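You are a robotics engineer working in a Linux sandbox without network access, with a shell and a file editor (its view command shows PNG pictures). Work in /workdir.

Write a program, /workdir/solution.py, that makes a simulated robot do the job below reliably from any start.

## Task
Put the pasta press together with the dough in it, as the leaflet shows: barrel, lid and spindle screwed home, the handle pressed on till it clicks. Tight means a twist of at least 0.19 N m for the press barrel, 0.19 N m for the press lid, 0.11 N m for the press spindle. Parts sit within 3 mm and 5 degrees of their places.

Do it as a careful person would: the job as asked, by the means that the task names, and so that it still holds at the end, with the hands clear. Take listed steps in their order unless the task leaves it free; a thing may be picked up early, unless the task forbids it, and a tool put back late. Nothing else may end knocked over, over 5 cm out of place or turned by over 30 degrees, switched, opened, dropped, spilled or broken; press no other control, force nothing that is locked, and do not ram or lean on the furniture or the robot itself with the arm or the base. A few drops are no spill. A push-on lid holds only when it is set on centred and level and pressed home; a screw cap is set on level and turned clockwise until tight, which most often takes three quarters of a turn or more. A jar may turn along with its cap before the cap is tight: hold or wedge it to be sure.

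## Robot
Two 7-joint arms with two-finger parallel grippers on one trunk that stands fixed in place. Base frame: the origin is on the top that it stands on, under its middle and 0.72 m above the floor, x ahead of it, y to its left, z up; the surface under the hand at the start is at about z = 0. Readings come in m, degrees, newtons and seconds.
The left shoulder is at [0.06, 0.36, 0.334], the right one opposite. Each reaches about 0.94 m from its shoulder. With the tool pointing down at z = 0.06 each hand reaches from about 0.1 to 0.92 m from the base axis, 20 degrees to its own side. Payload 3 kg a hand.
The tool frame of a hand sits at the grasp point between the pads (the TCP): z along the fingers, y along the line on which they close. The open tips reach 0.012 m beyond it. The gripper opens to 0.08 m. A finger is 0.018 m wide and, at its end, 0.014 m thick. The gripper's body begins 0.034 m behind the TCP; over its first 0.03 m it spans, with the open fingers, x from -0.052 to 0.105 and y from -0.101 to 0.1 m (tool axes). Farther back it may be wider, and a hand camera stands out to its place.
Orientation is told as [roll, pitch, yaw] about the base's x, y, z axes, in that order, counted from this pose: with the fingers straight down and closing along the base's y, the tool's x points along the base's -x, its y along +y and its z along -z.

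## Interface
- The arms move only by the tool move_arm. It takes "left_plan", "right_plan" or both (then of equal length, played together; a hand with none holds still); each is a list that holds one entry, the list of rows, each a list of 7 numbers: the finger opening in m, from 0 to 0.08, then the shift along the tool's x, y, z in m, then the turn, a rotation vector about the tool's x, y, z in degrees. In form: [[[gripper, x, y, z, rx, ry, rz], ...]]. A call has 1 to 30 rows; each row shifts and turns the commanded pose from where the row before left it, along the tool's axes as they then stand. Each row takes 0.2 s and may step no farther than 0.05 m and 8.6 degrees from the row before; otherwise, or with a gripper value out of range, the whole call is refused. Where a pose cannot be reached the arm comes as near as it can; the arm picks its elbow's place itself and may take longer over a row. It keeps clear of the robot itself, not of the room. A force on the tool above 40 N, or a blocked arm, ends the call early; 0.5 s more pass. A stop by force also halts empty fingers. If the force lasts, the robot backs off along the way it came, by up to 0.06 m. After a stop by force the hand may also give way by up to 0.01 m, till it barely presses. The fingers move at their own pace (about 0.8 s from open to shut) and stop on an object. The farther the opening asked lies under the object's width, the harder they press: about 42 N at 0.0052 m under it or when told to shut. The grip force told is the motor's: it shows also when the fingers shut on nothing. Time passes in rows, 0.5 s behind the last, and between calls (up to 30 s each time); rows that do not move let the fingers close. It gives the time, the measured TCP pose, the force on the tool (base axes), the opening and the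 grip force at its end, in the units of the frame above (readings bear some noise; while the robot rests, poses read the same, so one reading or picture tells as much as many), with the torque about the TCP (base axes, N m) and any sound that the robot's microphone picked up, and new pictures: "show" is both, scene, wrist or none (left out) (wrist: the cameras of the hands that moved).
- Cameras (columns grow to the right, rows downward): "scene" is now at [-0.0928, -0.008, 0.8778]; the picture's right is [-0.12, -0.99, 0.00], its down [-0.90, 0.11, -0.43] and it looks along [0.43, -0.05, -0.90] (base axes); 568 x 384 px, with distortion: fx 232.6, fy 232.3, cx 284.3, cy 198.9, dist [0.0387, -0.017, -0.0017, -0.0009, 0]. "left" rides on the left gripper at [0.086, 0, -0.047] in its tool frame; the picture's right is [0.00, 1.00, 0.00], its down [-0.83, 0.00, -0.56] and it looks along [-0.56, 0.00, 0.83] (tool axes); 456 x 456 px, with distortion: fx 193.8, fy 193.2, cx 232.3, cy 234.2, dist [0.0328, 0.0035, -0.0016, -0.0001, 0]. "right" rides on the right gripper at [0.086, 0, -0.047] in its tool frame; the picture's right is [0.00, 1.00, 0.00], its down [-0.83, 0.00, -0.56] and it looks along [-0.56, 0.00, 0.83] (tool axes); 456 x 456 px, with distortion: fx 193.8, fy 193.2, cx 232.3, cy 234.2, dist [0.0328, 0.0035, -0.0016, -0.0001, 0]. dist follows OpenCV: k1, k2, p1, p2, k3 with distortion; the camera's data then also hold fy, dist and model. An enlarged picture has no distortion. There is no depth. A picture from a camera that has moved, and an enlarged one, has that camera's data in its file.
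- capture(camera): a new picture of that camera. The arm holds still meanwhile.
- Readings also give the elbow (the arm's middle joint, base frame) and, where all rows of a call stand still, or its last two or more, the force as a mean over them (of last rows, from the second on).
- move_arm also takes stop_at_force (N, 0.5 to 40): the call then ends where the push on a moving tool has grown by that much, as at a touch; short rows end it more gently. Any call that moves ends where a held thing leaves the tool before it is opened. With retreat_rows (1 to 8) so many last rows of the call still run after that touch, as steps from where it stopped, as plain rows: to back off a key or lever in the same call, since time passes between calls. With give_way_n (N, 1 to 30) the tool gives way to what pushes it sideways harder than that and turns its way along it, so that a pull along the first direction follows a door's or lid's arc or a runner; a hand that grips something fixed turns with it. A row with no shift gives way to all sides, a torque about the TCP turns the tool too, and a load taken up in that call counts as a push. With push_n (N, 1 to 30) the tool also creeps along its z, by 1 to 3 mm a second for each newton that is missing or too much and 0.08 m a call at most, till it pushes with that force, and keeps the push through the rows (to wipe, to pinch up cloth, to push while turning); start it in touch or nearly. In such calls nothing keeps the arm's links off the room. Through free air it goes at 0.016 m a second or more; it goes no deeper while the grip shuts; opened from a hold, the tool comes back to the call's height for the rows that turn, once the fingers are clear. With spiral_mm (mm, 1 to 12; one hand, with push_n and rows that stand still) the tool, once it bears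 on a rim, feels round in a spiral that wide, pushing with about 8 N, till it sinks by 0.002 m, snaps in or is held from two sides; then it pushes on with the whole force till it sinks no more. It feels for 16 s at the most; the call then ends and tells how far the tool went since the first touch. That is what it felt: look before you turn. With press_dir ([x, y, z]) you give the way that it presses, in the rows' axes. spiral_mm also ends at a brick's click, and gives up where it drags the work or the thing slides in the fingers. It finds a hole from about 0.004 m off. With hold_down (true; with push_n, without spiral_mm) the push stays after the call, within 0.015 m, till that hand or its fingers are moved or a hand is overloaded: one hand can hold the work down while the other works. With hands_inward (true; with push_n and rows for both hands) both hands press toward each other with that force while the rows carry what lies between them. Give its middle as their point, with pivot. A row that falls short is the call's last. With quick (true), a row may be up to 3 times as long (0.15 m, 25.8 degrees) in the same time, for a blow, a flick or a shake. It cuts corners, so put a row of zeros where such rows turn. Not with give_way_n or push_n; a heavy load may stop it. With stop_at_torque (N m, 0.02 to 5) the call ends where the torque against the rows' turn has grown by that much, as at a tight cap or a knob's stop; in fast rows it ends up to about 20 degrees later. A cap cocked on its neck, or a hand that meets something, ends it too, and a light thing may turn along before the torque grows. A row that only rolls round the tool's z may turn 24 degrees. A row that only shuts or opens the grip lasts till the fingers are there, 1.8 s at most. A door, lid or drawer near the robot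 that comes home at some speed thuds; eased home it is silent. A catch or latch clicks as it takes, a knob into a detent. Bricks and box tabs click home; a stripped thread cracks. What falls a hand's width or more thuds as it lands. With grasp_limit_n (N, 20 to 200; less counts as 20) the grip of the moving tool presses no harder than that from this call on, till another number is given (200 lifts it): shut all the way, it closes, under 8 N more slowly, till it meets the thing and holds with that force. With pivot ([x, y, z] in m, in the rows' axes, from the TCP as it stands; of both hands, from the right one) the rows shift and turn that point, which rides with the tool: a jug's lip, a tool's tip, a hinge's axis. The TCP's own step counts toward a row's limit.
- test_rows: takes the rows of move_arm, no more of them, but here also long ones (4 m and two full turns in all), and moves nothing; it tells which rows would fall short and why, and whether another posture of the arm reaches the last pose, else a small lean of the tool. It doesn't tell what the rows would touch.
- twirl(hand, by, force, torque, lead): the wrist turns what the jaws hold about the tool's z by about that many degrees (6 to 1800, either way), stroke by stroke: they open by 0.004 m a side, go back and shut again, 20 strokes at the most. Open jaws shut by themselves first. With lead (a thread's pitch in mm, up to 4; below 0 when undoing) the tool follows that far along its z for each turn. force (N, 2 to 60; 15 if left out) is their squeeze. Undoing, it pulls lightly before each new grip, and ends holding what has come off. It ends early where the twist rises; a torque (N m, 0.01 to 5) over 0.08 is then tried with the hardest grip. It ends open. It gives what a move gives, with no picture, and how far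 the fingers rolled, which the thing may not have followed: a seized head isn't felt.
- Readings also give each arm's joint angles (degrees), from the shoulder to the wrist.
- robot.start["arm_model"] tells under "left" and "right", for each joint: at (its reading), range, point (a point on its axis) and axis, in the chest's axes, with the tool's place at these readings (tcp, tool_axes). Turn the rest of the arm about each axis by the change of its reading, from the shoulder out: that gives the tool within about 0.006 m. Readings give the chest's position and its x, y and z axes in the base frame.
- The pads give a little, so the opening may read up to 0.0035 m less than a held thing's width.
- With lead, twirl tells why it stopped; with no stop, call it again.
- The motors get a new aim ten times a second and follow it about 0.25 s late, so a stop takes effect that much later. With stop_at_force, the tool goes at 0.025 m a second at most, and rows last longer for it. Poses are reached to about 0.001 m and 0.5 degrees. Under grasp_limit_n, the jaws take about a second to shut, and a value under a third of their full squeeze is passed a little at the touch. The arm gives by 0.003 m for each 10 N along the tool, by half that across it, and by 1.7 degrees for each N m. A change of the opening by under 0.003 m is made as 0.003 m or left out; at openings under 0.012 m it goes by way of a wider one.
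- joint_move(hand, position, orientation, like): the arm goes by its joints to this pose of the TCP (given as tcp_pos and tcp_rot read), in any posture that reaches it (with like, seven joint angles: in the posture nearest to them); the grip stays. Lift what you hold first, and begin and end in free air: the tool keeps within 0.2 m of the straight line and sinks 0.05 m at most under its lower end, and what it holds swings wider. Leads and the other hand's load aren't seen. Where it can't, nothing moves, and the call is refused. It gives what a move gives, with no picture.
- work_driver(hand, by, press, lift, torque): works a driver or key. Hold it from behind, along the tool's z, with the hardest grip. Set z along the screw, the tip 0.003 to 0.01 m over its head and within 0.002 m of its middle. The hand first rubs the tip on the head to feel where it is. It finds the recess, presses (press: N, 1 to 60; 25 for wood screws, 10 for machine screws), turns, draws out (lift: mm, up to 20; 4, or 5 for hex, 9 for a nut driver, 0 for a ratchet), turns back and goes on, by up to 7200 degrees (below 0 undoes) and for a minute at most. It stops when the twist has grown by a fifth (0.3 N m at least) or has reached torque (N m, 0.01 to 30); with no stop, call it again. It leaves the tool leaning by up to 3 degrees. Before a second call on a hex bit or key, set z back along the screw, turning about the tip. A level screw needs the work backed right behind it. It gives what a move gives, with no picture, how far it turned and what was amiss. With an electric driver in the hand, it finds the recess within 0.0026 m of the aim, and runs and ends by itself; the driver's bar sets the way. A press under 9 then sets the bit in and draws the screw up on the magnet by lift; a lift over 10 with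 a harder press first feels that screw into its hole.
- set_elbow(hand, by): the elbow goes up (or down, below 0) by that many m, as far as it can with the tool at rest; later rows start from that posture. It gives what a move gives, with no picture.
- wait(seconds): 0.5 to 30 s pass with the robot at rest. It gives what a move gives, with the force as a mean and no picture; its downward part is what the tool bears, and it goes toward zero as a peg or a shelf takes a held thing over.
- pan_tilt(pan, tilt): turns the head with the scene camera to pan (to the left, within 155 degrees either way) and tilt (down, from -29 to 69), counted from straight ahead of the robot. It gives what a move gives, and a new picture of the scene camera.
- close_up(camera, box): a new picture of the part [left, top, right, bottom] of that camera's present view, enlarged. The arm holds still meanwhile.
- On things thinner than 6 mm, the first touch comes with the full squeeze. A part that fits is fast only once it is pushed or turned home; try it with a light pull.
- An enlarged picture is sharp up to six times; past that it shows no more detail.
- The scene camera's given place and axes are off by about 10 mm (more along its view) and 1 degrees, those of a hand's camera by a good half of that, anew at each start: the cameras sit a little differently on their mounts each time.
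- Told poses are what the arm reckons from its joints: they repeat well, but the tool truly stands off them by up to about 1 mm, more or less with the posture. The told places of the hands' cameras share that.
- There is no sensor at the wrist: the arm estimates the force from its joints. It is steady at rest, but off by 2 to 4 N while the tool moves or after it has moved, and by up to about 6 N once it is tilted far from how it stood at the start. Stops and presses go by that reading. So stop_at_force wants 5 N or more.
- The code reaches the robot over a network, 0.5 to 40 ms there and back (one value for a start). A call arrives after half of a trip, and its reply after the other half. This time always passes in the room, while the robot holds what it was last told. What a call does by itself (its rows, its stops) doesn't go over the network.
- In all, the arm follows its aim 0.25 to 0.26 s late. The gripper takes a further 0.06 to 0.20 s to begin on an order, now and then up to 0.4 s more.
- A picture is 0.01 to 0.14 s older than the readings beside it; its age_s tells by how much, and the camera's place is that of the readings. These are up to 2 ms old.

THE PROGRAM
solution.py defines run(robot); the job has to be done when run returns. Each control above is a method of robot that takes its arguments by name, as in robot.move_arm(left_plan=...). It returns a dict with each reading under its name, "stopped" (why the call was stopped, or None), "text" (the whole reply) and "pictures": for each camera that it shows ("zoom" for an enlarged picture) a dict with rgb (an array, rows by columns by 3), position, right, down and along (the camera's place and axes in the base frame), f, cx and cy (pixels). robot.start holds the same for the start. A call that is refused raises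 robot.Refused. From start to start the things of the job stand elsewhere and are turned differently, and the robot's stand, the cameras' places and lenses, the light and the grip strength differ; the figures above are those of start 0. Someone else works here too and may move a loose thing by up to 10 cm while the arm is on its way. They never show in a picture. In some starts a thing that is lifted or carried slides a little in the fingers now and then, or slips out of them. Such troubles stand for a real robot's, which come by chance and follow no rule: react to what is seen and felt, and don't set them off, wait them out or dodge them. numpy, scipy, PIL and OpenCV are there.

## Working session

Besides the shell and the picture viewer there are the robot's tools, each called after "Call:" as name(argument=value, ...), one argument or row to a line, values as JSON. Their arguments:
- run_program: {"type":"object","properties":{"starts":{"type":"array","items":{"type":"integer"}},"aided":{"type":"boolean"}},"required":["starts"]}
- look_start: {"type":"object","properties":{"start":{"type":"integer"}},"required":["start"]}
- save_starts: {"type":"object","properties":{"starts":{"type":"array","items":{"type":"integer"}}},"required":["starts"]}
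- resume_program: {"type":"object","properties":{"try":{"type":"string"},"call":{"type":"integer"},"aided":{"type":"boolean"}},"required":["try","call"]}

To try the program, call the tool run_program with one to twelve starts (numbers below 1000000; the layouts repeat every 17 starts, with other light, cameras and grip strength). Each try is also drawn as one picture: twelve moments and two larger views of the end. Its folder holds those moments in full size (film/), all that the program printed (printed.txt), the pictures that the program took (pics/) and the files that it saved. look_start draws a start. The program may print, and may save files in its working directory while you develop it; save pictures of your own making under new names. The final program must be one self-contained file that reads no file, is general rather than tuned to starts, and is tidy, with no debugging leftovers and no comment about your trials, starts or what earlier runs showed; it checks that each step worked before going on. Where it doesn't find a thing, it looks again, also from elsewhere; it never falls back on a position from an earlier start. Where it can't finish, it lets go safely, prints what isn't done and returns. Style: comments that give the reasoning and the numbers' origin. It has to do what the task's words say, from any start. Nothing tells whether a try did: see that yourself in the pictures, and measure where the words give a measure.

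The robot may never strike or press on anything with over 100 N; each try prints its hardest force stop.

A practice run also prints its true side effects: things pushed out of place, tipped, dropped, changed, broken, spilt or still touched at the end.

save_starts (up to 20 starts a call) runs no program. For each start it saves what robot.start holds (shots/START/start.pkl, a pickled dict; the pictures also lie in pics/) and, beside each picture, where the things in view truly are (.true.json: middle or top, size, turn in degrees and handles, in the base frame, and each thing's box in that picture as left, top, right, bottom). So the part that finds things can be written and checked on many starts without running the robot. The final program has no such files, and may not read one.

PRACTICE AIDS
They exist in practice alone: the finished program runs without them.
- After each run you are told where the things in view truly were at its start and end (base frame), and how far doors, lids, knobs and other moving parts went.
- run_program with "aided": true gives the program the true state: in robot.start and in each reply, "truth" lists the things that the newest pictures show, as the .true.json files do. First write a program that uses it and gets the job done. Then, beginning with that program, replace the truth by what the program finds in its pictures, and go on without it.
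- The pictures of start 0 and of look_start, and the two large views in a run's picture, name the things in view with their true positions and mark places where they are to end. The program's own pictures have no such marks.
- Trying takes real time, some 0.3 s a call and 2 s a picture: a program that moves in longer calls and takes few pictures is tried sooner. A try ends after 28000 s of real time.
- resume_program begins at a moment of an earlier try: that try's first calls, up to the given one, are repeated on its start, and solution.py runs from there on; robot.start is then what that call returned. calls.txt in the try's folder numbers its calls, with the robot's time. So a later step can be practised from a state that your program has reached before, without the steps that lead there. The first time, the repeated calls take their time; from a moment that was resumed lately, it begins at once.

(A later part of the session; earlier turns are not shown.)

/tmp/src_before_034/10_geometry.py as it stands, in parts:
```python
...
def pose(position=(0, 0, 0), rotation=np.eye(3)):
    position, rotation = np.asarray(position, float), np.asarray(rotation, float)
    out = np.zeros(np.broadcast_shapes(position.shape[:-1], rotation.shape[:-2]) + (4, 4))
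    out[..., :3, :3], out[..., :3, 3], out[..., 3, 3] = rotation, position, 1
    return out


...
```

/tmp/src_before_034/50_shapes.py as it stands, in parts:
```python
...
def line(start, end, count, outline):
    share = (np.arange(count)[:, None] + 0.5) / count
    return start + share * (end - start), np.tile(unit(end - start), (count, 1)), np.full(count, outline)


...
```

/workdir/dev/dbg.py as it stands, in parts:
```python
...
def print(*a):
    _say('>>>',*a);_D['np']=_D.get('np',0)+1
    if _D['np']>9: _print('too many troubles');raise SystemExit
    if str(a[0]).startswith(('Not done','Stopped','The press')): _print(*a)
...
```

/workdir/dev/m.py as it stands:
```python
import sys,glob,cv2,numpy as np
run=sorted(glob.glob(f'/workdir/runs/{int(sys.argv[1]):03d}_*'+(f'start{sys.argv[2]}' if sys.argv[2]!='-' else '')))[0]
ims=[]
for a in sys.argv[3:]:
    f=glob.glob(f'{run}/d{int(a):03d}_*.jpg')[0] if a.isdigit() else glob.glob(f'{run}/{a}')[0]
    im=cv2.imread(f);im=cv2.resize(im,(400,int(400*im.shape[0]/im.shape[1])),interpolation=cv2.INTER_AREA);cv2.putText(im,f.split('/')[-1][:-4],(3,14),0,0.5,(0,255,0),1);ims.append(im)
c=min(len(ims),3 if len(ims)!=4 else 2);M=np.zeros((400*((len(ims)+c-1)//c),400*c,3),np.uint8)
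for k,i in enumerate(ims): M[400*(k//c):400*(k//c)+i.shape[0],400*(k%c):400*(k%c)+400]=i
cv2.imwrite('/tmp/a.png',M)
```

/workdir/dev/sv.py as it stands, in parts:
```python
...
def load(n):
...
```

Call:
run_program(
  starts=[0,1,3,4,6,7,8,9,10,11,12,13],
  aided=true,
)

```text
start 0: the program ran to its end; ended at 894 s after 437 calls; force stops 0; side effects: none; picture: runs/036_start0/film.png
truly, at the start (base frame, m): pasta press stand middle [0.389, -0.037, 0.055], turned -11.0 degrees; bronze pasta die middle [0.307, 0.162, 0.008], turned 10.0 degrees; pasta dough middle [0.444, 0.216, 0.025], turned -94.0 degrees; press piston middle [0.247, 0.04, 0.013], turned 76.0 degrees; press barrel middle [0.184, 0.125, 0.026], turned 20.0 degrees; press lid middle [0.218, -0.228, 0.017], turned 100.0 degrees; press spindle middle [0.505, -0.192, 0.011], turned 117.0 degrees; press handle middle [0.179, -0.098, 0.01], turned 156.0 degrees; pasta press leaflet middle [0.643, 0.084, 0.118], turned -92.0 degrees; dough board middle [0.42, 0.16, 0.005], turned -86.0 degrees; drying rod middle [0.345, 0.269, 0.017], turned -90.0 degrees; drying rod middle [0.35, 0.309, 0.017], turned -90.0 degrees; spindle holder middle [0.36, -0.18, 0.018], turned -90.0 degrees; drying rod middle [0.348, 0.349, 0.017], turned -90.0 degrees; drying rod middle [0.355, 0.389, 0.017], turned -90.0 degrees; rod rest middle [0.35, 0.388, 0.01], turned -90.0 degrees
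truly, at the end (base frame, m): pasta press stand middle [0.389, -0.037, 0.055], turned -12.0 degrees; bronze pasta die middle [0.389, -0.037, 0.11], turned 24.0 degrees; pasta dough middle [0.389, -0.035, 0.143], turned -106.0 degrees; press piston middle [0.389, -0.037, 0.181], turned 53.0 degrees; press barrel middle [0.389, -0.037, 0.148], turned 45.0 degrees; press lid middle [0.229, -0.338, 0.037], turned 27.0 degrees; press spindle middle [0.505, -0.192, 0.011], turned 117.0 degrees; press handle middle [0.179, -0.098, 0.01], turned 156.0 degrees
truly, parts that move: window sash turns from 0 (shut) to 80 (open) degrees: 0 at the start, 0 to 0 on the way, 0 at the end
too many troubles
too many troubles

start 1: the program ran to its end; ended at 1135 s after 647 calls; force stops 0; side effects: none; picture: runs/036_start1/film.png
truly, at the start (base frame, m): pasta press stand middle [0.413, 0.015, 0.055], turned -175.0 degrees; bronze pasta die middle [0.127, 0.097, 0.008], turned 121.0 degrees; pasta dough middle [0.456, -0.104, 0.025], turned 119.0 degrees; press piston middle [0.102, -0.008, 0.013], turned 5.0 degrees; press barrel middle [0.267, 0.146, 0.026], turned 98.0 degrees; press lid middle [0.233, -0.218, 0.017], turned -118.0 degrees; press spindle middle [0.183, -0.174, 0.011], turned -83.0 degrees; press handle middle [0.132, -0.095, 0.01], turned -169.0 degrees; pasta press leaflet middle [0.654, 0.042, 0.118], turned -90.0 degrees; drip pan middle [0.428, -0.39, 0.013], turned -90.0 degrees; spindle holder middle [0.36, -0.18, 0.018], turned -90.0 degrees; notched rail middle [0.322, -0.39, 0.036], turned -90.0 degrees; dough board middle [0.42, 0.16, 0.005], turned -86.0 degrees; notched rail middle [0.267, -0.39, 0.036],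 turned -90.0 degrees
truly, at the end (base frame, m): pasta press stand middle [0.413, 0.014, 0.055], turned -175.0 degrees; pasta dough middle [0.415, 0.014, 0.143], turned -161.0 degrees; press barrel middle [0.413, 0.014, 0.148], turned -59.0 degrees; press lid middle [0.413, 0.014, 0.201], turned -103.0 degrees; press spindle middle [0.413, 0.014, 0.241], turned 55.0 degrees; press handle middle [0.413, 0.014, 0.286], turned -128.0 degrees
truly, parts that move: window sash turns from 0 (shut) to 80 (open) degrees: 0 at the start, 0 to 0 on the way, 0 at the end
The press is together.

start 3: the program ran to its end; ended at 1058 s after 567 calls; force stops 0; side effects: pp spindle is still touched; picture: runs/036_start3/film.png
truly, at the start (base frame, m): pasta press stand middle [0.353, 0.007, 0.055], turned -93.0 degrees; bronze pasta die middle [0.27, -0.211, 0.008], turned 174.0 degrees; pasta dough middle [0.471, 0.093, 0.025], turned -87.0 degrees; press piston middle [0.229, 0.083, 0.013], turned 67.0 degrees; press barrel middle [0.108, 0.083, 0.026], turned -52.0 degrees; press lid middle [0.199, -0.219, 0.017], turned -75.0 degrees; press spindle middle [0.453, -0.055, 0.016], turned -36.0 degrees; press handle middle [0.14, -0.064, 0.01], turned 8.0 degrees; drying rod middle [0.35, 0.309, 0.017], turned -90.0 degrees; drying rod middle [0.348, 0.349, 0.017], turned -90.0 degrees; drying rod middle [0.355, 0.389, 0.017], turned -90.0 degrees; drying rod middle [0.345, 0.269, 0.017], turned -90.0 degrees; rod rest middle [0.35, 0.388, 0.01], turned -90.0 degrees; drying rod middle [0.351, 0.429, 0.017], turned -90.0 degrees; drying rod middle [0.346, 0.469, 0.017], turned -90.0 degrees; dough board middle [0.42, 0.16, 0.005], turned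 -86.0 degrees
truly, at the end (base frame, m): pasta press stand middle [0.353, 0.007, 0.055], turned -94.0 degrees; press barrel middle [0.353, 0.007, 0.148], turned -15.0 degrees; press lid middle [0.353, 0.007, 0.2], turned -31.0 degrees; press spindle middle [0.418, -0.125, 0.066], turned -19.0 degrees; press handle middle [0.14, -0.064, 0.01], turned 8.0 degrees; spindle holder middle [0.36, -0.18, 0.018], turned -90.0 degrees; drip pan middle [0.428, -0.39, 0.013], turned -90.0 degrees; notched rail middle [0.32, -0.391, 0.036], turned -90.0 degrees; rack handle middle [0.209, -0.33, 0.045], turned 0.0 degrees; notched rail middle [0.267, -0.39, 0.036], turned -90.0 degrees; rail holder middle [0.265, -0.39, 0.01], turned -90.0 degrees; pasta press leaflet middle [0.64, 0.034, 0.118], turned -93.0 degrees; dough board middle [0.42, 0.16, 0.005], turned -86.0 degrees; rack handle middle [0.209, -0.45, 0.045], turned 0.0 degrees; drying rod middle [0.345, 0.269, 0.017], turned -90.0 degrees
too many troubles
too many troubles

start 4: the program ran to its end; ended at 579 s after 330 calls; force stops 0; side effects: none; picture: runs/036_start4/film.png
truly, at the start (base frame, m): pasta press stand middle [0.315, 0.084, 0.055], turned -90.0 degrees; bronze pasta die middle [0.191, 0.17, 0.008], turned 145.0 degrees; pasta dough middle [0.473, 0.118, 0.025], turned 101.0 degrees; press piston middle [0.449, -0.029, 0.013], turned 153.0 degrees; press barrel middle [0.143, 0.071, 0.026], turned 123.0 degrees; press lid middle [0.265, 0.278, 0.017], turned -47.0 degrees; press spindle middle [0.471, -0.112, 0.011], turned 49.0 degrees; press handle middle [0.231, -0.092, 0.01], turned -61.0 degrees; dough board middle [0.42, 0.26, 0.005], turned -86.0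 degrees; pasta press leaflet middle [0.657, 0.092, 0.118], turned -91.0 degrees; drying rod middle [0.345, 0.369, 0.017], turned -90.0 degrees; drip pan middle [0.428, -0.29, 0.013], turned -90.0 degrees; drying rod middle [0.35, 0.409, 0.017], turned -90.0 degrees; drying rod middle [0.348, 0.449, 0.017], turned -90.0 degrees; notched rail middle [0.322, -0.29, 0.036], turned -90.0 degrees; drying rod middle [0.355, 0.489, 0.017], turned -90.0 degrees
truly, at the end (base frame, m): pasta press stand middle [0.315, 0.084, 0.055], turned -90.0 degrees; bronze pasta die middle [0.316, 0.084, 0.11], turned 115.0 degrees; pasta dough middle [0.473, 0.118, 0.025], turned 101.0 degrees; press piston middle [0.449, -0.029, 0.013], turned 153.0 degrees; press barrel middle [0.022, 0.085, 0.026], turned -95.0 degrees; press lid middle [0.265, 0.278, 0.017], turned -47.0 degrees; press spindle middle [0.471, -0.112, 0.011], turned 49.0 degrees; press handle middle [0.231, -0.092, 0.01], turned -61.0 degrees
too many troubles
too many troubles

start 6: the program ran to its end; ended at 735 s after 343 calls; force stops 0; side effects: none; picture: runs/036_start6/film.png
truly, at the start (base frame, m): pasta press stand middle [0.407, -0.504, 0.055], turned 7.0 degrees; bronze pasta die middle [0.196, -0.362, 0.008], turned -153.0 degrees; pasta dough middle [0.406, -0.378, 0.017], turned -150.0 degrees; press piston middle [0.267, -0.59, 0.013], turned -103.0 degrees; press barrel middle [0.192, -0.278, 0.026], turned 176.0 degrees; press lid middle [0.281, -0.669, 0.017], turned 103.0 degrees; press spindle middle [0.169, -0.625, 0.01], turned -110.0 degrees; press handle middle [0.188, -0.486, 0.01], turned 170.0 degrees; rack handle middle [0.209, -0.78, 0.045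], turned 0.0 degrees; rack handle middle [0.209, -0.9, 0.045], turned 0.0 degrees; notched rail middle [0.267, -0.84, 0.036], turned -90.0 degrees; drying rod middle [0.355, -0.061, 0.017], turned -90.0 degrees; drying rod middle [0.351, -0.021, 0.017], turned -90.0 degrees; drying rod middle [0.346, 0.019, 0.017], turned -90.0 degrees; drying rod middle [0.348, -0.101, 0.017], turned -90.0 degrees; drying rod middle [0.353, 0.059, 0.017], turned -90.0 degrees
truly, at the end (base frame, m): pasta press stand middle [0.407, -0.504, 0.055], turned 7.0 degrees; bronze pasta die middle [0.407, -0.504, 0.11], turned -139.0 degrees; pasta dough middle [0.406, -0.378, 0.017], turned -150.0 degrees; press piston middle [0.267, -0.59, 0.013], turned -103.0 degrees; press barrel middle [0.192, -0.278, 0.026], turned 176.0 degrees; press lid middle [0.281, -0.669, 0.017], turned 103.0 degrees; press spindle middle [0.169, -0.625, 0.01], turned -110.0 degrees; press handle middle [0.188, -0.486, 0.01], turned 170.0 degrees
too many troubles
too many troubles

start 7: the program ran to its end; ended at 1000 s after 526 calls; force stops 0; side effects: none; picture: runs/036_start7/film.png
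truly, at the start (base frame, m): pasta press stand middle [0.36, -0.01, 0.055], turned -90.0 degrees; bronze pasta die middle [0.061, 0.075, 0.008], turned 148.0 degrees; pasta dough middle [0.483, 0.108, 0.017], turned 13.0 degrees; press piston middle [0.209, 0.131, 0.013], turned 161.0 degrees; press barrel middle [0.169, -0.063, 0.026], turned -56.0 degrees; press lid middle [0.247, -0.199, 0.017], turned -6.0 degrees; press spindle middle [0.483, -0.019, 0.011], turned 163.0 degrees; press handle middle [0.321, 0.173, 0.01], turned -129.0 degrees; pasta press leaflet middle [0.652, 0.074, 0.118], turned -88.0 degrees; dough board middle [0.435, 0.187, 0.005], turned -77.0 degrees; spindle holder middle [0.36, -0.18, 0.018], turned -90.0 degrees; drying rod middle [0.345, 0.269, 0.017], turned -90.0 degrees; drying rod middle [0.35, 0.309, 0.017], turned -90.0 degrees; drying rod middle [0.348, 0.349, 0.017], turned -90.0 degrees; drip pan middle [0.428, -0.39, 0.013], turned -90.0 degrees
truly, at the end (base frame, m): pasta press stand middle [0.356, -0.011, 0.055], turned -94.0 degrees; pasta dough middle [0.356, -0.013, 0.143], turned 119.0 degrees; press piston middle [0.356, -0.011, 0.181], turned 130.0 degrees; press barrel middle [0.356, -0.011, 0.148], turned -48.0 degrees; press lid middle [0.356, -0.011, 0.201], turned 12.0 degrees; press spindle middle [0.356, -0.011, 0.241], turned -136.0 degrees; press handle middle [0.356, -0.011, 0.286], turned 134.0 degrees
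The press is together.

start 8: the program ran to its end; ended at 1326 s after 712 calls; force stops 0; side effects: none; picture: runs/036_start8/film.png
truly, at the start (base frame, m): pasta press stand middle [0.36, -0.085, 0.055], turned 180.0 degrees; bronze pasta die middle [0.304, 0.069, 0.008], turned -113.0 degrees; pasta dough middle [0.433, -0.201, 0.025], turned -29.0 degrees; press piston middle [0.178, 0.096, 0.013], turned 12.0 degrees; press barrel middle [0.144, 0.006, 0.026], turned -163.0 degrees; press lid middle [0.261, -0.306, 0.017], turned -29.0 degrees; press spindle middle [0.077, -0.122, 0.01], turned 157.0 degrees; press handle middle [0.187, -0.183, 0.01], turned -178.0 degrees; pasta press leaflet middle [0.609, -0.138, 0.118], turned -91.0 degrees; notched rail middle [0.322, -0.49, 0.036], turned -90.0 degrees; drip pan middle [0.428, -0.49, 0.013], turned -90.0 degrees; notched rail middle [0.267, -0.49, 0.036], turned -90.0 degrees; spindle holder middle [0.36, -0.28, 0.018], turned -90.0 degrees; rail holder middle [0.265, -0.49, 0.01], turned -90.0 degrees; dough board middle [0.42, 0.06, 0.005], turned -86.0 degrees
truly, at the end (base frame, m): pasta press stand middle [0.36, -0.086, 0.055], turned 178.0 degrees; press barrel middle [0.36, -0.086, 0.148], turned 136.0 degrees; press lid middle [0.36, -0.086, 0.201], turned 22.0 degrees; press spindle middle [0.36, -0.086, 0.241], turned 83.0 degrees; press handle middle [0.36, -0.086, 0.286], turned 173.0 degrees
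too many troubles

start 9: the program ran to its end; ended at 1162 s after 567 calls; force stops 0; side effects: none; picture: runs/036_start9/film.png
truly, at the start (base frame, m): pasta press stand middle [0.355, -0.122, 0.055], turned -97.0 degrees; bronze pasta die middle [0.116, -0.082, 0.008], turned 179.0 degrees; pasta dough middle [0.504, 0.034, 0.021], turned 79.0 degrees; press piston middle [0.28, 0.048, 0.013], turned 179.0 degrees; press barrel middle [0.189, 0.063, 0.026], turned -3.0 degrees; press lid middle [0.167, -0.241, 0.017], turned -64.0 degrees; press spindle middle [0.226, -0.061, 0.01], turned -148.0 degrees; press handle middle [0.48, -0.131, 0.01], turned -96.0 degrees; pasta press leaflet middle [0.641, -0.155, 0.118], turned -91.0 degrees; spindle holder middle [0.36, -0.28, 0.018], turned -90.0 degrees; drip pan middle [0.428, -0.49, 0.013], turned -90.0 degrees; dough board middle [0.418, 0.03, 0.005], turned -94.0 degrees; drying rod middle [0.35, 0.209, 0.017], turned -90.0 degrees; drying rod middle [0.345, 0.169, 0.017], turned -90.0 degrees; drying rod middle [0.348, 0.249, 0.017], turned -90.0 degrees; notched rail middle [0.322, -0.49, 0.036], turned -90.0 degrees
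truly, at the end (base frame, m): pasta press stand middle [0.354, -0.122, 0.055], turned -99.0 degrees; pasta dough middle [0.357, -0.122, 0.143], turned 127.0 degrees; press barrel middle [0.354, -0.122, 0.148], turned -39.0 degrees; press lid middle [0.354, -0.122, 0.201], turned -163.0 degrees; press spindle middle [0.354, -0.122, 0.241], turned -48.0 degrees; press handle middle [0.48, -0.131, 0.01], turned -96.0 degrees
Not done: handle

start 10: the program ran to its end; ended at 1406 s after 840 calls; force stops 0; side effects: none; picture: runs/036_start10/film.png
truly, at the start (base frame, m): pasta press stand middle [0.406, -0.051, 0.055], turned -8.0 degrees; bronze pasta die middle [0.205, -0.112, 0.008], turned 55.0 degrees; pasta dough middle [0.141, -0.063, 0.025], turned -74.0 degrees; press piston middle [0.291, 0.192, 0.013], turned 112.0 degrees; press barrel middle [0.15, 0.203, 0.026], turned 144.0 degrees; press lid middle [0.185, -0.219, 0.017], turned 76.0 degrees; press spindle middle [0.284, -0.214, 0.011], turned -22.0 degrees; press handle middle [0.203, 0.079, 0.01], turned 151.0 degrees; pasta press leaflet middle [0.654, -0.004, 0.118], turned -91.0 degrees; drip pan middle [0.428, -0.39, 0.013], turned -90.0 degrees; notched rail middle [0.322, -0.39, 0.036], turned -90.0 degrees; spindle holder middle [0.36, -0.18, 0.018], turned -90.0 degrees; notched rail middle [0.267, -0.39, 0.036], turned -90.0 degrees; rack handle middle [0.209, -0.33, 0.045], turned 0.0 degrees; rail holder middle [0.265, -0.39, 0.01], turned -90.0 degrees; dough board middle [0.42, 0.16, 0.005], turned -86.0 degrees
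truly, at the end (base frame, m): pasta press stand middle [0.404, -0.059, 0.055], turned -14.0 degrees; press barrel middle [0.404, -0.059, 0.148], turned 56.0 degrees; press lid middle [0.404, -0.059, 0.201], turned -53.0 degrees; press spindle middle [0.404, -0.059, 0.241], turned -106.0 degrees; press handle middle [0.404, -0.059, 0.286], turned 74.0 degrees
The press is together.

start 11: the program ran to its end; ended at 1215 s after 678 calls; force stops 0; side effects: none; picture: runs/036_start11/film.png
truly, at the start (base frame, m): pasta press stand middle [0.41, -0.016, 0.055], turned 17.0 degrees; bronze pasta die middle [0.311, 0.132, 0.008], turned 132.0 degrees; pasta dough middle [0.385, 0.212, 0.025], turned -48.0 degrees; press piston middle [0.185, 0.216, 0.013], turned -79.0 degrees; press barrel middle [0.224, 0.106, 0.026], turned -102.0 degrees; press lid middle [0.173, -0.083, 0.017], turned 135.0 degrees; press spindle middle [0.192, -0.179, 0.011], turned 78.0 degrees; press handle middle [0.268, -0.034, 0.01], turned 86.0 degrees; pasta press leaflet middle [0.651, 0.002, 0.118], turned -89.0 degrees; drying rod middle [0.35, 0.309, 0.017], turned -90.0 degrees; drying rod middle [0.348, 0.349, 0.017], turned -90.0 degrees; drying rod middle [0.345, 0.269, 0.017], turned -90.0 degrees; drying rod middle [0.355, 0.389, 0.017], turned -90.0 degrees; dough board middle [0.42, 0.16, 0.005], turned -86.0 degrees; rod rest middle [0.35, 0.388, 0.01], turned -90.0 degrees; drying rod middle [0.351, 0.429, 0.017], turned -90.0 degrees
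truly, at the end (base frame, m): pasta press stand middle [0.41, -0.016, 0.055], turned 16.0 degrees; pasta dough middle [0.41, -0.015, 0.143], turned -17.0 degrees; press piston middle [0.409, -0.015, 0.181], turned -138.0 degrees; press barrel middle [0.41, -0.016, 0.148], turned 17.0 degrees; press lid middle [0.41, -0.016, 0.201], turned 167.0 degrees; press spindle middle [0.41, -0.016, 0.241], turned -141.0 degrees; press handle middle [0.41, -0.016, 0.286], turned 128.0 degrees
The press is together.

start 12: the program ran to its end; ended at 377 s after 226 calls; force stops 0; side effects: none; picture: runs/036_start12/film.png
truly, at the start (base frame, m): pasta press stand middle [0.417, 0.072, 0.055], turned -99.0 degrees; bronze pasta die middle [0.25, 0.272, 0.008], turned -176.0 degrees; pasta dough middle [0.314, 0.234, 0.025], turned 91.0 degrees; press piston middle [0.244, -0.106, 0.013], turned -110.0 degrees; press barrel middle [0.07, 0.219, 0.026], turned -153.0 degrees; press lid middle [0.272, 0.133, 0.017], turned 119.0 degrees; press spindle middle [0.272, -0.006, 0.011], turned -28.0 degrees; press handle middle [0.126, -0.022, 0.01], turned -43.0 degrees; skewer rack leaflet middle [0.649, -0.58, 0.118], turned -90.0 degrees; drip pan middle [0.428, -0.29, 0.013], turned -90.0 degrees; drying rod middle [0.355, 0.489, 0.017], turned -90.0 degrees; drying rod middle [0.348, 0.449, 0.017], turned -90.0 degrees; drying rod middle [0.351, 0.529, 0.017], turned -90.0 degrees; drying rod middle [0.35, 0.409, 0.017], turned -90.0 degrees; rod rest middle [0.35, 0.488, 0.01], turned -90.0 degrees; drying rod middle [0.346, 0.569, 0.017], turned -90.0 degrees
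truly, at the end (base frame, m): pasta press stand middle [0.417, 0.072, 0.055], turned -99.0 degrees; bronze pasta die middle [0.417, 0.071, 0.11], turned 71.0 degrees; pasta dough middle [0.314, 0.234, 0.025], turned 91.0 degrees; press piston middle [0.244, -0.106, 0.013], turned -110.0 degrees; press barrel middle [0.07, 0.219, 0.026], turned -153.0 degrees; press lid middle [0.272, 0.133, 0.017], turned 119.0 degrees; press spindle middle [0.272, -0.006, 0.011], turned -28.0 degrees; press handle middle [0.126, -0.022, 0.01], turned -43.0 degrees
too many troubles
too many troubles

start 13: the program ran to its end; ended at 1291 s after 709 calls; force stops 2, the hardest at 45 N; side effects: none; picture: runs/036_start13/film.png
truly, at the start (base frame, m): pasta press stand middle [0.354, -0.019, 0.055], turned -91.0 degrees; bronze pasta die middle [0.153, 0.187, 0.008], turned 7.0 degrees; pasta dough middle [0.482, -0.146, 0.025], turned -127.0 degrees; press piston middle [0.235, -0.017, 0.013], turned 66.0 degrees; press barrel middle [0.288, 0.178, 0.026], turned 68.0 degrees; press lid middle [0.182, -0.124, 0.017], turned -110.0 degrees; press spindle middle [0.471, -0.001, 0.01], turned 125.0 degrees; press handle middle [0.136, 0.037, 0.01], turned -62.0 degrees; dough board middle [0.42, 0.16, 0.005], turned -86.0 degrees; drying rod middle [0.345, 0.269, 0.017], turned -90.0 degrees; drying rod middle [0.35, 0.309, 0.017], turned -90.0 degrees; drying rod middle [0.348, 0.349, 0.017], turned -90.0 degrees; drying rod middle [0.355, 0.389, 0.017], turned -90.0 degrees; rod rest middle [0.35, 0.388, 0.01], turned -90.0 degrees; pasta press leaflet middle [0.649, -0.01, 0.118], turned -90.0 degrees; drying rod middle [0.351, 0.429, 0.017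], turned -90.0 degrees
truly, at the end (base frame, m): pasta press stand middle [0.353, -0.019, 0.055], turned -92.0 degrees; bronze pasta die middle [0.353, -0.019, 0.11], turned -167.0 degrees; press barrel middle [0.353, -0.019, 0.148], turned 17.0 degrees; press lid middle [0.353, -0.019, 0.201], turned -48.0 degrees; press spindle middle [0.353, -0.019, 0.241], turned -31.0 degrees; press handle middle [0.353, -0.019, 0.286], turned 58.0 degrees
The press is together.
```

```bash
cd /workdir/dev; ./sm 36 11
```

```text
== start0 barrel:3.0  0neg [894 c487] END ['lid', 'spindle', 'handle'] 
[431] lid: the lid has slipped out of the fingers
[522] lid: the fingers met something on the way to the lid
[575] lid: the fingers met something on the way to the lid
[632] lid: the fingers met something on the way to the lid
[682] lid: the fingers met something on the way to the lid
[730] lid: the fingers met something on the way to the lid
[782] lid: the fingers met something on the way to the lid
[828] lid: no hand can take it
[864] lid: no hand can take it
[882] lid: no hand can take it
[894] Not done: lid, spindle, handle
== start1 barrel:3.0 lid:2.9 spindle:4.1  0neg [1135 c254] END [] 
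[170] barrel: the barrel is not where it was
[221] barrel: the barrel has slipped out of the fingers
[581] piston: the barrel is not where it was
[835] spindle: the right arm finds no way
[847] spindle: the right arm finds no way
[887] spindle: cannot make out the spindle in the hand
== start3 barrel:3.0 lid:3.0  0neg [1058 c345] END ['spindle', 'handle'] 
[152] die: the fingers met something on the way to the die
[586] lid: the lid is not where it was
[827] spindle: the spindle is not where it was
[1006] spindle: the holder is not where it was
[1015] spindle: cannot make out the spindle in the hand
[1021] spindle: cannot make out the spindle in the hand
[1032] spindle: cannot make out the spindle in the hand
[1038] spindle: cannot make out the spindle in the hand
[1043] spindle: cannot make out the spindle in the hand
[1049] spindle: cannot make out the spindle in the hand
[1058] spindle: cannot make out the spindle in the hand
== start4  0neg [579 c298] END ['barrel', 'dough', 'piston', 'lid', 'spindle', 'handle'] 
[185] barrel: the barrel has slipped out of the fingers
[243] barrel: no hand can take it
[270] barrel: no hand can take it
[302] barrel: no hand can take it
[351] barrel: no hand can take it
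[380] barrel: no hand can take it
[405] barrel: no hand can take it
[471] barrel: no hand can take it
[497] barrel: no hand can take it
[557] barrel: no hand can take it
[579] Not done: barrel, dough, piston, lid, spindle, handle
== start6  0neg [735 c677] END ['barrel', 'dough', 'piston', 'lid', 'spindle', 'handle'] 
[321] barrel: the right arm falls short
[374] barrel: the right arm falls short
[412] barrel: the right arm falls short
[450] barrel: the right arm falls short
[498] barrel: the right arm falls short
[545] barrel: the right arm falls short
[590] barrel: the right arm falls short
[629] barrel: the right arm falls short
[667] barrel: the right arm falls short
[727] barrel: the right arm falls short
[735] Not done: barrel, dough, piston, lid, spindle, handle
== start7 barrel:3.0 lid:2.9 spindle:4.1  0neg [1000 c189] END [] 
[167] die: cannot make out the die in the hand
[185] die: the die has slid in the fingers
[217] die: the other hand does not get hold of the die
== start8 barrel:3.0 lid:3.0 spindle:4.2  0neg [1326 c347] END [] 
[217] barrel: the die in its ring is not where it was
[268] barrel: the barrel has slid in the fingers
[610] lid: the fingers met something on the way to the lid
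[636] lid: the left arm finds no way
[805] spindle: the right arm finds no way
[816] spindle: the right arm finds no way
[838] spindle: the right arm finds no way
[950] spindle: the spindle has slipped out of the fingers
[1006] spindle: the spindle has slipped out of the fingers
== start9 barrel:3.0 lid:3.0 spindle:4.1  0neg [1162 c317] END ['handle'] 
[794] handle: no hand can take it
[850] handle: no hand can take it
[898] handle: no hand can take it
[944] handle: no hand can take it
[990] handle: no hand can take it
[1040] handle: no hand can take it
[1082] handle: no hand can take it
[1126] handle: no hand can take it
[1162] Not done: handle
== start10 barrel:3.1 lid:3.0 spindle:4.0  0neg [1406 c324] END [] 
[234] barrel: the die in its ring is not where it was
[296] barrel: the die in its ring is not where it was
[396] barrel: the die in its ring is not where it was
[726] dough: it does not sit in its place
== start11 barrel:3.0 lid:3.0 spindle:4.1  0neg [1215 c281] END [] 
[327] dough: the dough has slipped out of the fingers
[698] spindle: cannot make out the spindle in the hand
[709] spindle: the holder is not where it was
[722] spindle: cannot make out the spindle in the hand
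[729] spindle: cannot make out the spindle in the hand
[735] spindle: cannot make out the spindle in the hand
[741] spindle: cannot make out the spindle in the hand
[746] spindle: cannot make out the spindle in the hand
== start12  0neg [377 c182] END ['barrel', 'dough', 'piston', 'lid', 'spindle', 'handle'] 
[188] barrel: the left arm falls short
[208] barrel: the left arm falls short
[228] barrel: the left arm falls short
[249] barrel: the left arm falls short
[269] barrel: the left arm falls short
[290] barrel: the left arm falls short
[309] barrel: the left arm falls short
[329] barrel: the left arm falls short
[348] barrel: the left arm falls short
[368] barrel: the left arm falls short
[377] Not done: barrel, dough, piston, lid, spindle, handle
== start13 barrel:3.0 lid:3.0 spindle:4.1  0neg [1291 c352] END [] hardest at 45 N
[295] dough: the dough is not where it was
[625] spindle: the left arm was stopped: stopped in row 1 (left hand): the force on the tool passed its limit at 45 N (the reading
[699] spindle: the holder is not where it was
[801] spindle: the right arm falls short
[936] spindle: the right arm falls short
[956] spindle: the right arm was stopped: stopped in row 1 (right hand): the force on the tool passed its limit at 42 N (the readi
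```

```bash
cd /workdir/dev; cat > seg <<'E'
#!/bin/bash
# usage: seg run start t0 t1 [max]  -- log lines between robot times
f=$(ls -d /workdir/runs/$(printf %03d $1)_start$2)/log.txt
awk -v a=$3 -v b=$4 '{t=substr($1,2)+0} t>=a&&t<=b' $f | grep -v vantage | sed -E "s/ +/ /g; s/ c[0-9]+\]/]/; s/'//g; s/np.float64//g; s/; s line.*//; s/stopped in row [0-9]+ \((left|right) hand\)://; s/; the commanded pose.*//; s/0000000[0-9]*//g; s/move_arm //; s/stop_at_force/saf/; s/joint_move was refused: //" | cut -c1-${W:-200} | head -${5:-30}
E
chmod +x seg; W=330 ./seg 36 12 160 208; W=330 ./seg 36 6 260 374
```

```text
[182] d015_locate_barrel w 0.74 at [0.1131 0.2412 0.0277] tilt 92.6 yaw 28 err [ 1. 0.3 -0.5] true 93/-153
[188] >>> barrel: the left arm falls short
[190] FIRST barrel merit -2.42 left hold p[-2.5 0. 76.7] tilt -55.0 w47 q [-136. 77. -75. 168. 63. 89. -95.] seat None 
[203] d016_locate_barrel w 0.73 at [0.1131 0.2409 0.0277] tilt 92.7 yaw 28 err [ 1. 0. -0.6] true 93/-153
[208] >>> barrel: the left arm falls short
[273] REFUSED joint_move [-81. -18. 155. 162. 156. -24. 100.] it found no way there; nothing moved
[274] REFUSED joint_move [-81. -18. 155. 162. 156. -24. 100.] it found no way there; nothing moved
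[275] REFUSED joint_move [-81. -18. 155. 162. 156. -24. 100.] it found no way there; nothing moved
[276] REFUSED joint_move [-81. -18. 155. 162. 156. -24. 100.] it found no way there; nothing moved
[287] REFUSED joint_move [ -38. -31. 98. 165. -152. -24. 34.] it found no way there; nothing moved
[289] REFUSED joint_move [ -38. -31. 98. 165. -152. -24. 34.] it found no way there; nothing moved
[289] REFUSED joint_move [ -41. -31. 96. 163. -138. -23. 41.] it found no way there; nothing moved
[290] REFUSED joint_move [ -41. -31. 96. 163. -138. -23. 41.] it found no way there; nothing moved
[298] REFUSED joint_move [-75. -13. 150. 167. 151. -19. 106.] it found no way there; nothing moved
[300] REFUSED joint_move [-75. -13. 150. 167. 151. -19. 106.] it found no way there; nothing moved
[301] REFUSED joint_move [-75. -13. 150. 167. 151. -19. 106.] it found no way there; nothing moved
[302] REFUSED joint_move [-75. -13. 150. 167. 151. -19. 106.] it found no way there; nothing moved
[317] d019_locate_barrel w 0.82 at [ 0.2401 -0.282 0.0275] tilt 92.8 yaw -4 err [ 0.7 -0.8 -0.9] true 93/176
[321] >>> barrel: the right arm falls short
[323] FIRST barrel merit -3.83 right hold p[-4.9 0. 50.9] tilt -80.0 w47 q [ 84. 16. -6. 159. 151. -30. 109.] seat None 
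[369] d020_locate_barrel w 0.83 at [ 0.2397 -0.2812 0.0275] tilt 92.7 yaw -6 err [ 0.3 -0.1 -0.8] true 93/176
[374] >>> barrel: the right arm falls short
```

```bash
cd /workdir/dev; ./lg 36 10 'aim_ring|>>>' 14; ./lg 36 8 'aim_ring' 8
```

```text
[144] d005_aim_ring w 0.62 at [ 0.4051 -0.0504 0.0005] tilt 0.0 yaw 171 err [-0.9 0.6 0.5] true 0/-8
[149] d007_aim_ring w 0.65 at [ 0.4052 -0.0504 -0.0002] tilt 0.0 yaw 171 err [-0.8 0.6 -0.2] true 0/-8
[153] d009_aim_ring w 0.74 at [ 0.4052 -0.0503 0.0009] tilt 0.0 yaw 171 err [-0.8 0.7 0.9] true 0/-8
[157] d011_aim_ring w 0.71 at [ 0.4052 -0.0506 0.0008] tilt 0.0 yaw 171 err [-0.8 0.4 0.8] true 0/-8
[230] d017_aim_ring w 0.45 at [ 0.4027 -0.0556 -0. ] tilt 0.0 yaw 171 err [-3.3 -4.6 -0. ] true 0/-8
[234] d019_aim_ring w 0.20 at [ 0.4052 -0.0539 0.0009] tilt 0.0 yaw 171 err [-0.8 -2.9 0.9] true 0/-8
[234] >>> barrel: the die in its ring is not where it was
[288] d021_aim_ring w 0.48 at [ 0.4007 -0.055 0. ] tilt 0.0 yaw 172 err [-5.3 -4. 0. ] true 0/-8
[292] d023_aim_ring w 0.29 at [ 0.4058 -0.053 0.0002] tilt 0.0 yaw 172 err [-0.2 -2. 0.2] true 0/-8
[296] d025_aim_ring w 0.10 at [ 0.4061 -0.0512 -0.0003] tilt 0.0 yaw 172 err [ 0.1 -0.2 -0.3] true 0/-8
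[296] >>> barrel: the die in its ring is not where it was
[387] d027_aim_ring w 0.60 at [ 0.4063 -0.0506 -0.0004] tilt 0.0 yaw 172 err [ 0.3 0.4 -0.4] true 0/-8
[392] d029_aim_ring w 0.29 at [ 0.4049 -0.0546 0.001 ] tilt 0.0 yaw 172 err [-1.1 -3.6 1. ] true 0/-8
[396] d031_aim_ring w 0.08 at [ 0.4061 -0.0509 -0.0007] tilt 0.0 yaw 172 err [ 0.1 0.1 -0.7] true 0/-8
[136] d005_aim_ring w 0.75 at [ 0.3607 -0.0842 -0.0002] tilt 0.0 yaw 0 err [ 0.7 0.8 -0.2] true 0/180
[140] d007_aim_ring w 0.71 at [ 0.3601 -0.0839 0. ] tilt 0.0 yaw 0 err [0.1 1.1 0. ] true 0/180
[143] d009_aim_ring w 0.75 at [ 0.3601 -0.0838 0.0004] tilt 0.0 yaw 0 err [0.1 1.2 0.4] true 0/180
[146] d011_aim_ring w 0.75 at [ 0.3604 -0.0836 0.0004] tilt 0.0 yaw 0 err [0.4 1.4 0.4] true 0/180
[213] d017_aim_ring w 0.44 at [ 0.3595 -0.0866 0.0012] tilt 0.0 yaw 0 err [-0.5 -1.6 1.2] true 0/180
[217] d019_aim_ring w 0.11 at [ 0.3608 -0.0845 0.0004] tilt 0.0 yaw 0 err [0.8 0.5 0.4] true 0/180
[364] d030_aim_ring w 0.61 at [ 0.3605 -0.0848 0.0001] tilt 0.0 yaw 0 err [0.5 0.2 0.1] true 0/180
[368] d032_aim_ring w 0.62 at [ 0.3609 -0.0851 0.0005] tilt 0.0 yaw 0 err [ 0.9 -0.1 0.5] true 0/180
```

```bash
cd /workdir/dev; python3 m.py 36 10 17 19 21 23 25 29; ./seg 36 10 396 520 24 | cut -c1-170
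```

```text
[396] d030_hand_barrel w 0.68 at [ 0.4043 -0.0546 0.123 ] tilt 0.4 yaw -113 err [-0.4 0.5 -1.5] true 1/78 hold p[-3.9 -0. 30.3] tilt -80.1 w47 open 0.046 grip 30.8
[396] d031_aim_ring w 0.08 at [ 0.4061 -0.0509 -0.0007] tilt 0.0 yaw 172 err [ 0.1 0.1 -0.7] true 0/-8
[396] >>> barrel: the die in its ring is not where it was
[466] stand [ 0.4023 -0.0531 0.055 ] tilt 0 err [-3.7 -2.1 -0. ] true 0/-8
[466] NEXT barrel merit -4.06 right hold p[-3.9 -0. 30.3] tilt -80.1 w47 q [ 68. 23. -2. 127. -2. 43. -8.] seat 0.0 [0.31 0.1 ] 
[511] d032_hand_barrel w 0.67 at [0.2656 0.0694 0.0819] tilt 92.3 yaw -107 err [-1. 0.2 -0.1] true 92/-5 hold p[-4.4 -0.1 30.3] tilt -79.9 w47 open 0.046 grip 30.8
[514] d033_hand_barrel w 0.65 at [0.2973 0.0553 0.0529] tilt 92.9 yaw -106 err [-0.4 1.1 -0.5] true 92/-4 hold p[-4.3 -0.1 29.4] tilt -80.2 w47 open 0.046 grip 30.8
[518] d034_hand_barrel w 0.65 at [0.2966 0.0538 0.0326] tilt 92.8 yaw -98 err [-1.1 0.6 -0.7] true 92/-5 hold p[-4.3 -0.1 29.3] tilt -80.3 w47 open 0.046 grip 30.6
```

View /tmp/a.png

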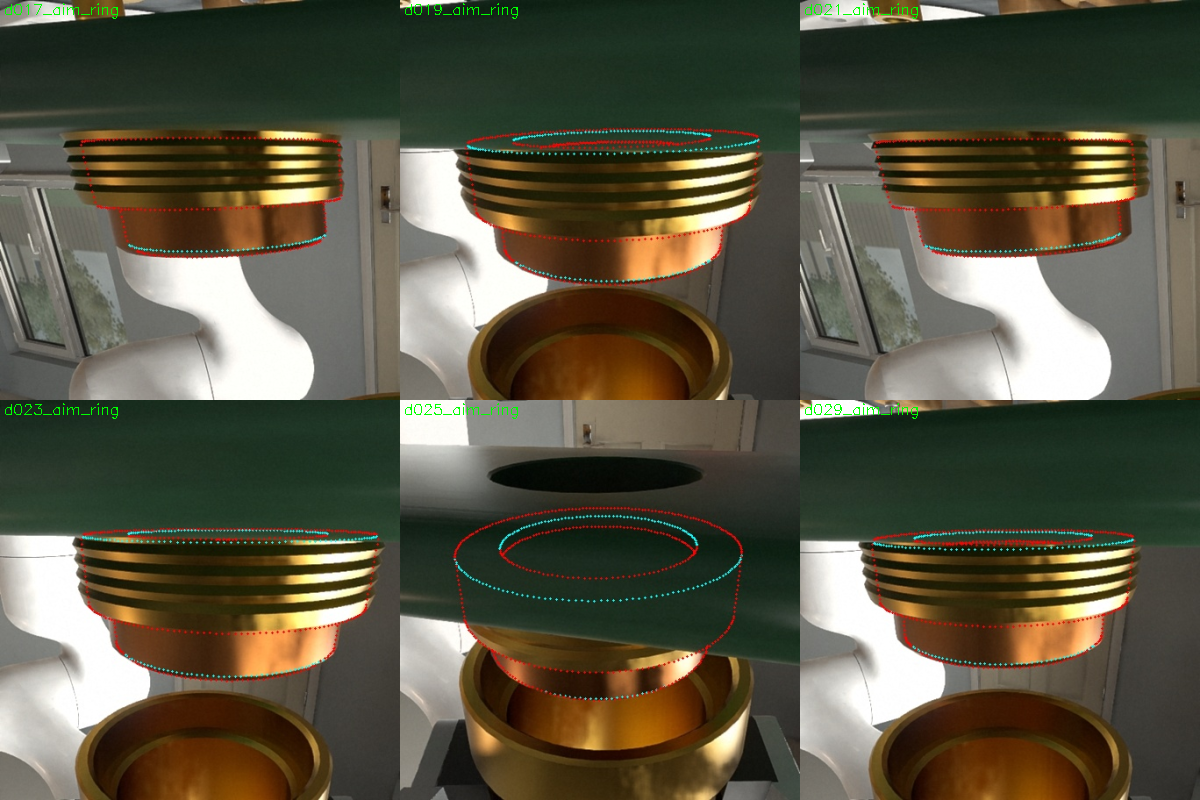

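```bash
cd /workdir/dev; for s in 10 7; do grep -E "twirl|aim_ring|aim_barrel|aim_lid|aim_square|in_press|SCREWED|heard" ../runs/036_start$s/log.txt | sed -E "s/ c[0-9]+\]/]/; s/.*(twirl).* z ([0-9.]+) F (\[[^]]*\]) Tz ([-0-9.]+).*rolled: (.*)/  twirl F\3 Tz\4 \5/; s/ +/ /g; s/the twist at the wrist rose to the torque asked for/T/" | awk '/aim/{k=$2; sub(/d[0-9]+_/,"",k); if(k==last) next; last=k} !/aim/{last=""} {print}' | cut -c1-140 | tail -22; echo; done
```

```text
[230] d017_aim_ring w 0.45 at [ 0.4027 -0.0556 -0. ] tilt 0.0 yaw 171 err [-3.3 -4.6 -0. ] true 0/-8
[584] d048_in_press_barrel w 0.64 at [ 0.4071 -0.0503 0.1062] tilt 0.4 yaw 172 err [ 0.8 0.6 -0.3] true 0/62
 twirl F[-1.9, 1.3, -2.5] Tz0.03 1101.0 | strokes: 8 | stopped: T
[668] SCREWED barrel 3.058333333333333
[705] d053_aim_barrel w 0.27 at [ 0.4084 -0.0559 0.1001] tilt 0.0 yaw 172 err [ 4.4 3.1 -0.4] true 0/57
[726] d058_in_press_dough w 0.50 at [ 0.4023 -0.0558 0.1175] tilt 1.1 yaw 172 err [-0.6 0.8 -0.5] true 0/-52
[728] d059_in_press_dough w 0.53 at [ 0.4025 -0.0573 0.1148] tilt 1.5 yaw 172 err [-0.1 0.2 -3.2] true 0/-52
[885] d060_in_press_dough w 0.53 at [ 0.4039 -0.0581 0.1157] tilt 1.9 yaw 172 err [ 0.8 -0.3 -2.4] true 0/-52
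[885] d061_in_press_dough w 0.52 at [ 0.4038 -0.0577 0.1156] tilt 1.3 yaw 172 err [ 0.7 -0.1 -2.4] true 0/-52
[917] d066_aim_barrel w 0.65 at [ 0.4048 -0.0603 0.1004] tilt 0.0 yaw 172 err [ 0.8 -1.3 -0.1] true 0/57
[949] d071_in_press_piston w 0.71 at [ 0.4041 -0.0597 0.1687] tilt 0.5 yaw 172 err [ 0.1 -0.6 0.7] true 0/86
[985] d076_aim_barrel w 0.48 at [ 0.4058 -0.0606 0.1005] tilt 0.0 yaw 172 err [ 1.8 -1.6 -0. ] true 0/57
[1004] d083_in_press_lid w 0.67 at [ 0.4057 -0.059 0.189 ] tilt 0.5 yaw 172 err [1.5 0.1 0.1] true 0/-52
 twirl F[-2.4, 0.1, -0.7] Tz-0.09 960.0 | strokes: 6
 twirl F[-2.0, -2.0, -0.3] Tz0.12 130.0 | strokes: 3 | stopped: T
[1097] SCREWED lid 3.0277777777777777
[1219] d099_aim_lid w 0.51 at [ 0.4035 -0.0595 0.1831] tilt 0.0 yaw 172 err [-0.5 -0.5 0.2] true 0/-53
 twirl F[-4.3, 0.4, 0.9] Tz0.06 1170.0 | strokes: 7
 twirl F[-2.3, -3.1, 0.3] Tz-0.07 286.0 | strokes: 4 | stopped: T
[1336] SCREWED spindle 4.044444444444444
[1381] d110_aim_square w 0.52 at [ 0.4053 -0.0589 0.1926] tilt 0.0 yaw -106 err [ 1.3 0.1 -1.5] true 0/-106
[1399] move_arm {'stop_at_force': 22} z 0.2896 F [-2.7, -1.6, -0.6] Tz 0.12 w 0.0216 grip 31.3 heard: snap | stopped in row 12 (right hand):

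[258] d013_aim_ring w 0.71 at [ 0.36 -0.0106 0.0002] tilt 0.0 yaw 90 err [ 0. -0.6 0.2] true 0/-90
[268] d018_in_press_die w 0.73 at [ 0.3601 -0.0107 0.102 ] tilt 0.1 yaw 90 err [ 0.1 -0.7 -0. ] true 180/117
[305] d023_aim_ring w 0.54 at [ 0.3606 -0.0101 -0.0006] tilt 0.0 yaw 90 err [ 0.6 -0.1 -0.6] true 0/-90
[330] d032_in_press_barrel w 0.61 at [ 0.3617 -0.0091 0.106 ] tilt 0.4 yaw 90 err [ 1.4 0.8 -0.5] true 0/-45
 twirl F[-0.9, -0.9, 0.5] Tz0.02 980.0 | strokes: 6
 twirl F[1.1, -0.9, 0.1] Tz-0.21 98.0 | strokes: 3 | stopped: T
[427] SCREWED barrel 2.9944444444444445
[474] d037_aim_barrel w 0.60 at [ 0.356 -0.0111 0.0997] tilt 0.0 yaw 90 err [-0. -0.1 -0.8] true 0/-49
[500] d045_in_press_dough w 0.53 at [ 0.3556 -0.012 0.1148] tilt 0.4 yaw 90 err [-0.2 1.1 -3.2] true 180/119
[533] d050_aim_barrel w 0.66 at [ 0.3565 -0.0118 0.1001] tilt 0.0 yaw 90 err [ 0.5 -0.8 -0.4] true 0/-49
[545] d055_in_press_piston w 0.62 at [ 0.3565 -0.0123 0.1685] tilt 0.1 yaw 90 err [ 0.5 -1.3 0.5] true 0/130
[584] d060_aim_barrel w 0.51 at [ 0.3567 -0.0097 0.1002] tilt 0.0 yaw 90 err [ 0.7 1.3 -0.3] true 0/-49
[601] d067_in_press_lid w 0.67 at [ 0.3565 -0.0105 0.189 ] tilt 0.5 yaw 90 err [0.3 0.4 0.1] true 0/9
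 twirl F[-1.2, -1.1, 1.6] Tz0.11 1020.0 | strokes: 7
 twirl F[0.3, -0.7, 0.4] Tz-0.04 41.0 | strokes: 2 | stopped: T
[693] SCREWED lid 2.9472222222222224
[803] d083_aim_lid w 0.67 at [ 0.3564 -0.0097 0.1833] tilt 0.0 yaw 90 err [0.4 1.3 0.4] true 0/12
 twirl F[0.1, -0.8, 1.3] Tz0.17 1050.0 | strokes: 7
 twirl F[0.4, -0.7, 1.4] Tz-0.01 415.0 | strokes: 5 | stopped: T
[927] SCREWED spindle 4.069444444444445
[975] d094_aim_square w 0.43 at [ 0.3565 -0.0117 0.1927] tilt 0.0 yaw 134 err [ 0.5 -0.7 -1.5] true 0/-136
[993] move_arm {'stop_at_force': 16} z 0.2896 F [-0.4, 1.9, 2.1] Tz 0.19 w 0.0217 grip 30.3 heard: snap | stopped in row 11 (right hand): to
```

```bash
cd /workdir/dev; cat > q.py <<'E'
import glob,pickle,numpy as np
for r in sorted(glob.glob('../runs/029_*')+glob.glob('../runs/03[36]_*')):
    out=[];last=None
    for f in sorted(glob.glob(r+'/d*.pkl')):
        t=pickle.load(open(f,'rb'))['truth'].get('stand')
        if not t: continue
        c=np.r_[np.array(t['centre'][:2])*1000,t['yaw']]
        if last is not None and np.abs(c-last).max()>1.5: out.append(f.split('/')[-1][5:-4]+str((c-last).round().astype(int).tolist()))
        if last is None or np.abs(c-last).max()>1.5: last=c
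    print(r[8:],*out)
E
python3 q.py
```

```text
029_start0 in_press_barrel[0, 0, -2]
029_start1
029_start2 in_press_barrel[0, 0, -3]
029_start4
033_start1 in_press_spindle[-1, -1, -2]
033_start12
033_start2 in_press_dough[0, 0, -2]
033_start3
033_start4
033_start5
033_start6
033_start7
033_start9
036_start0
036_start1
036_start10 locate_dough[-2, -8, -6]
036_start11
036_start12
036_start13
036_start3
036_start4
036_start6
036_start7 locate_dough[-4, -1, -4]
036_start8 locate_spindle[0, 0, -2]
036_start9 locate_spindle[-1, 0, -2]
```

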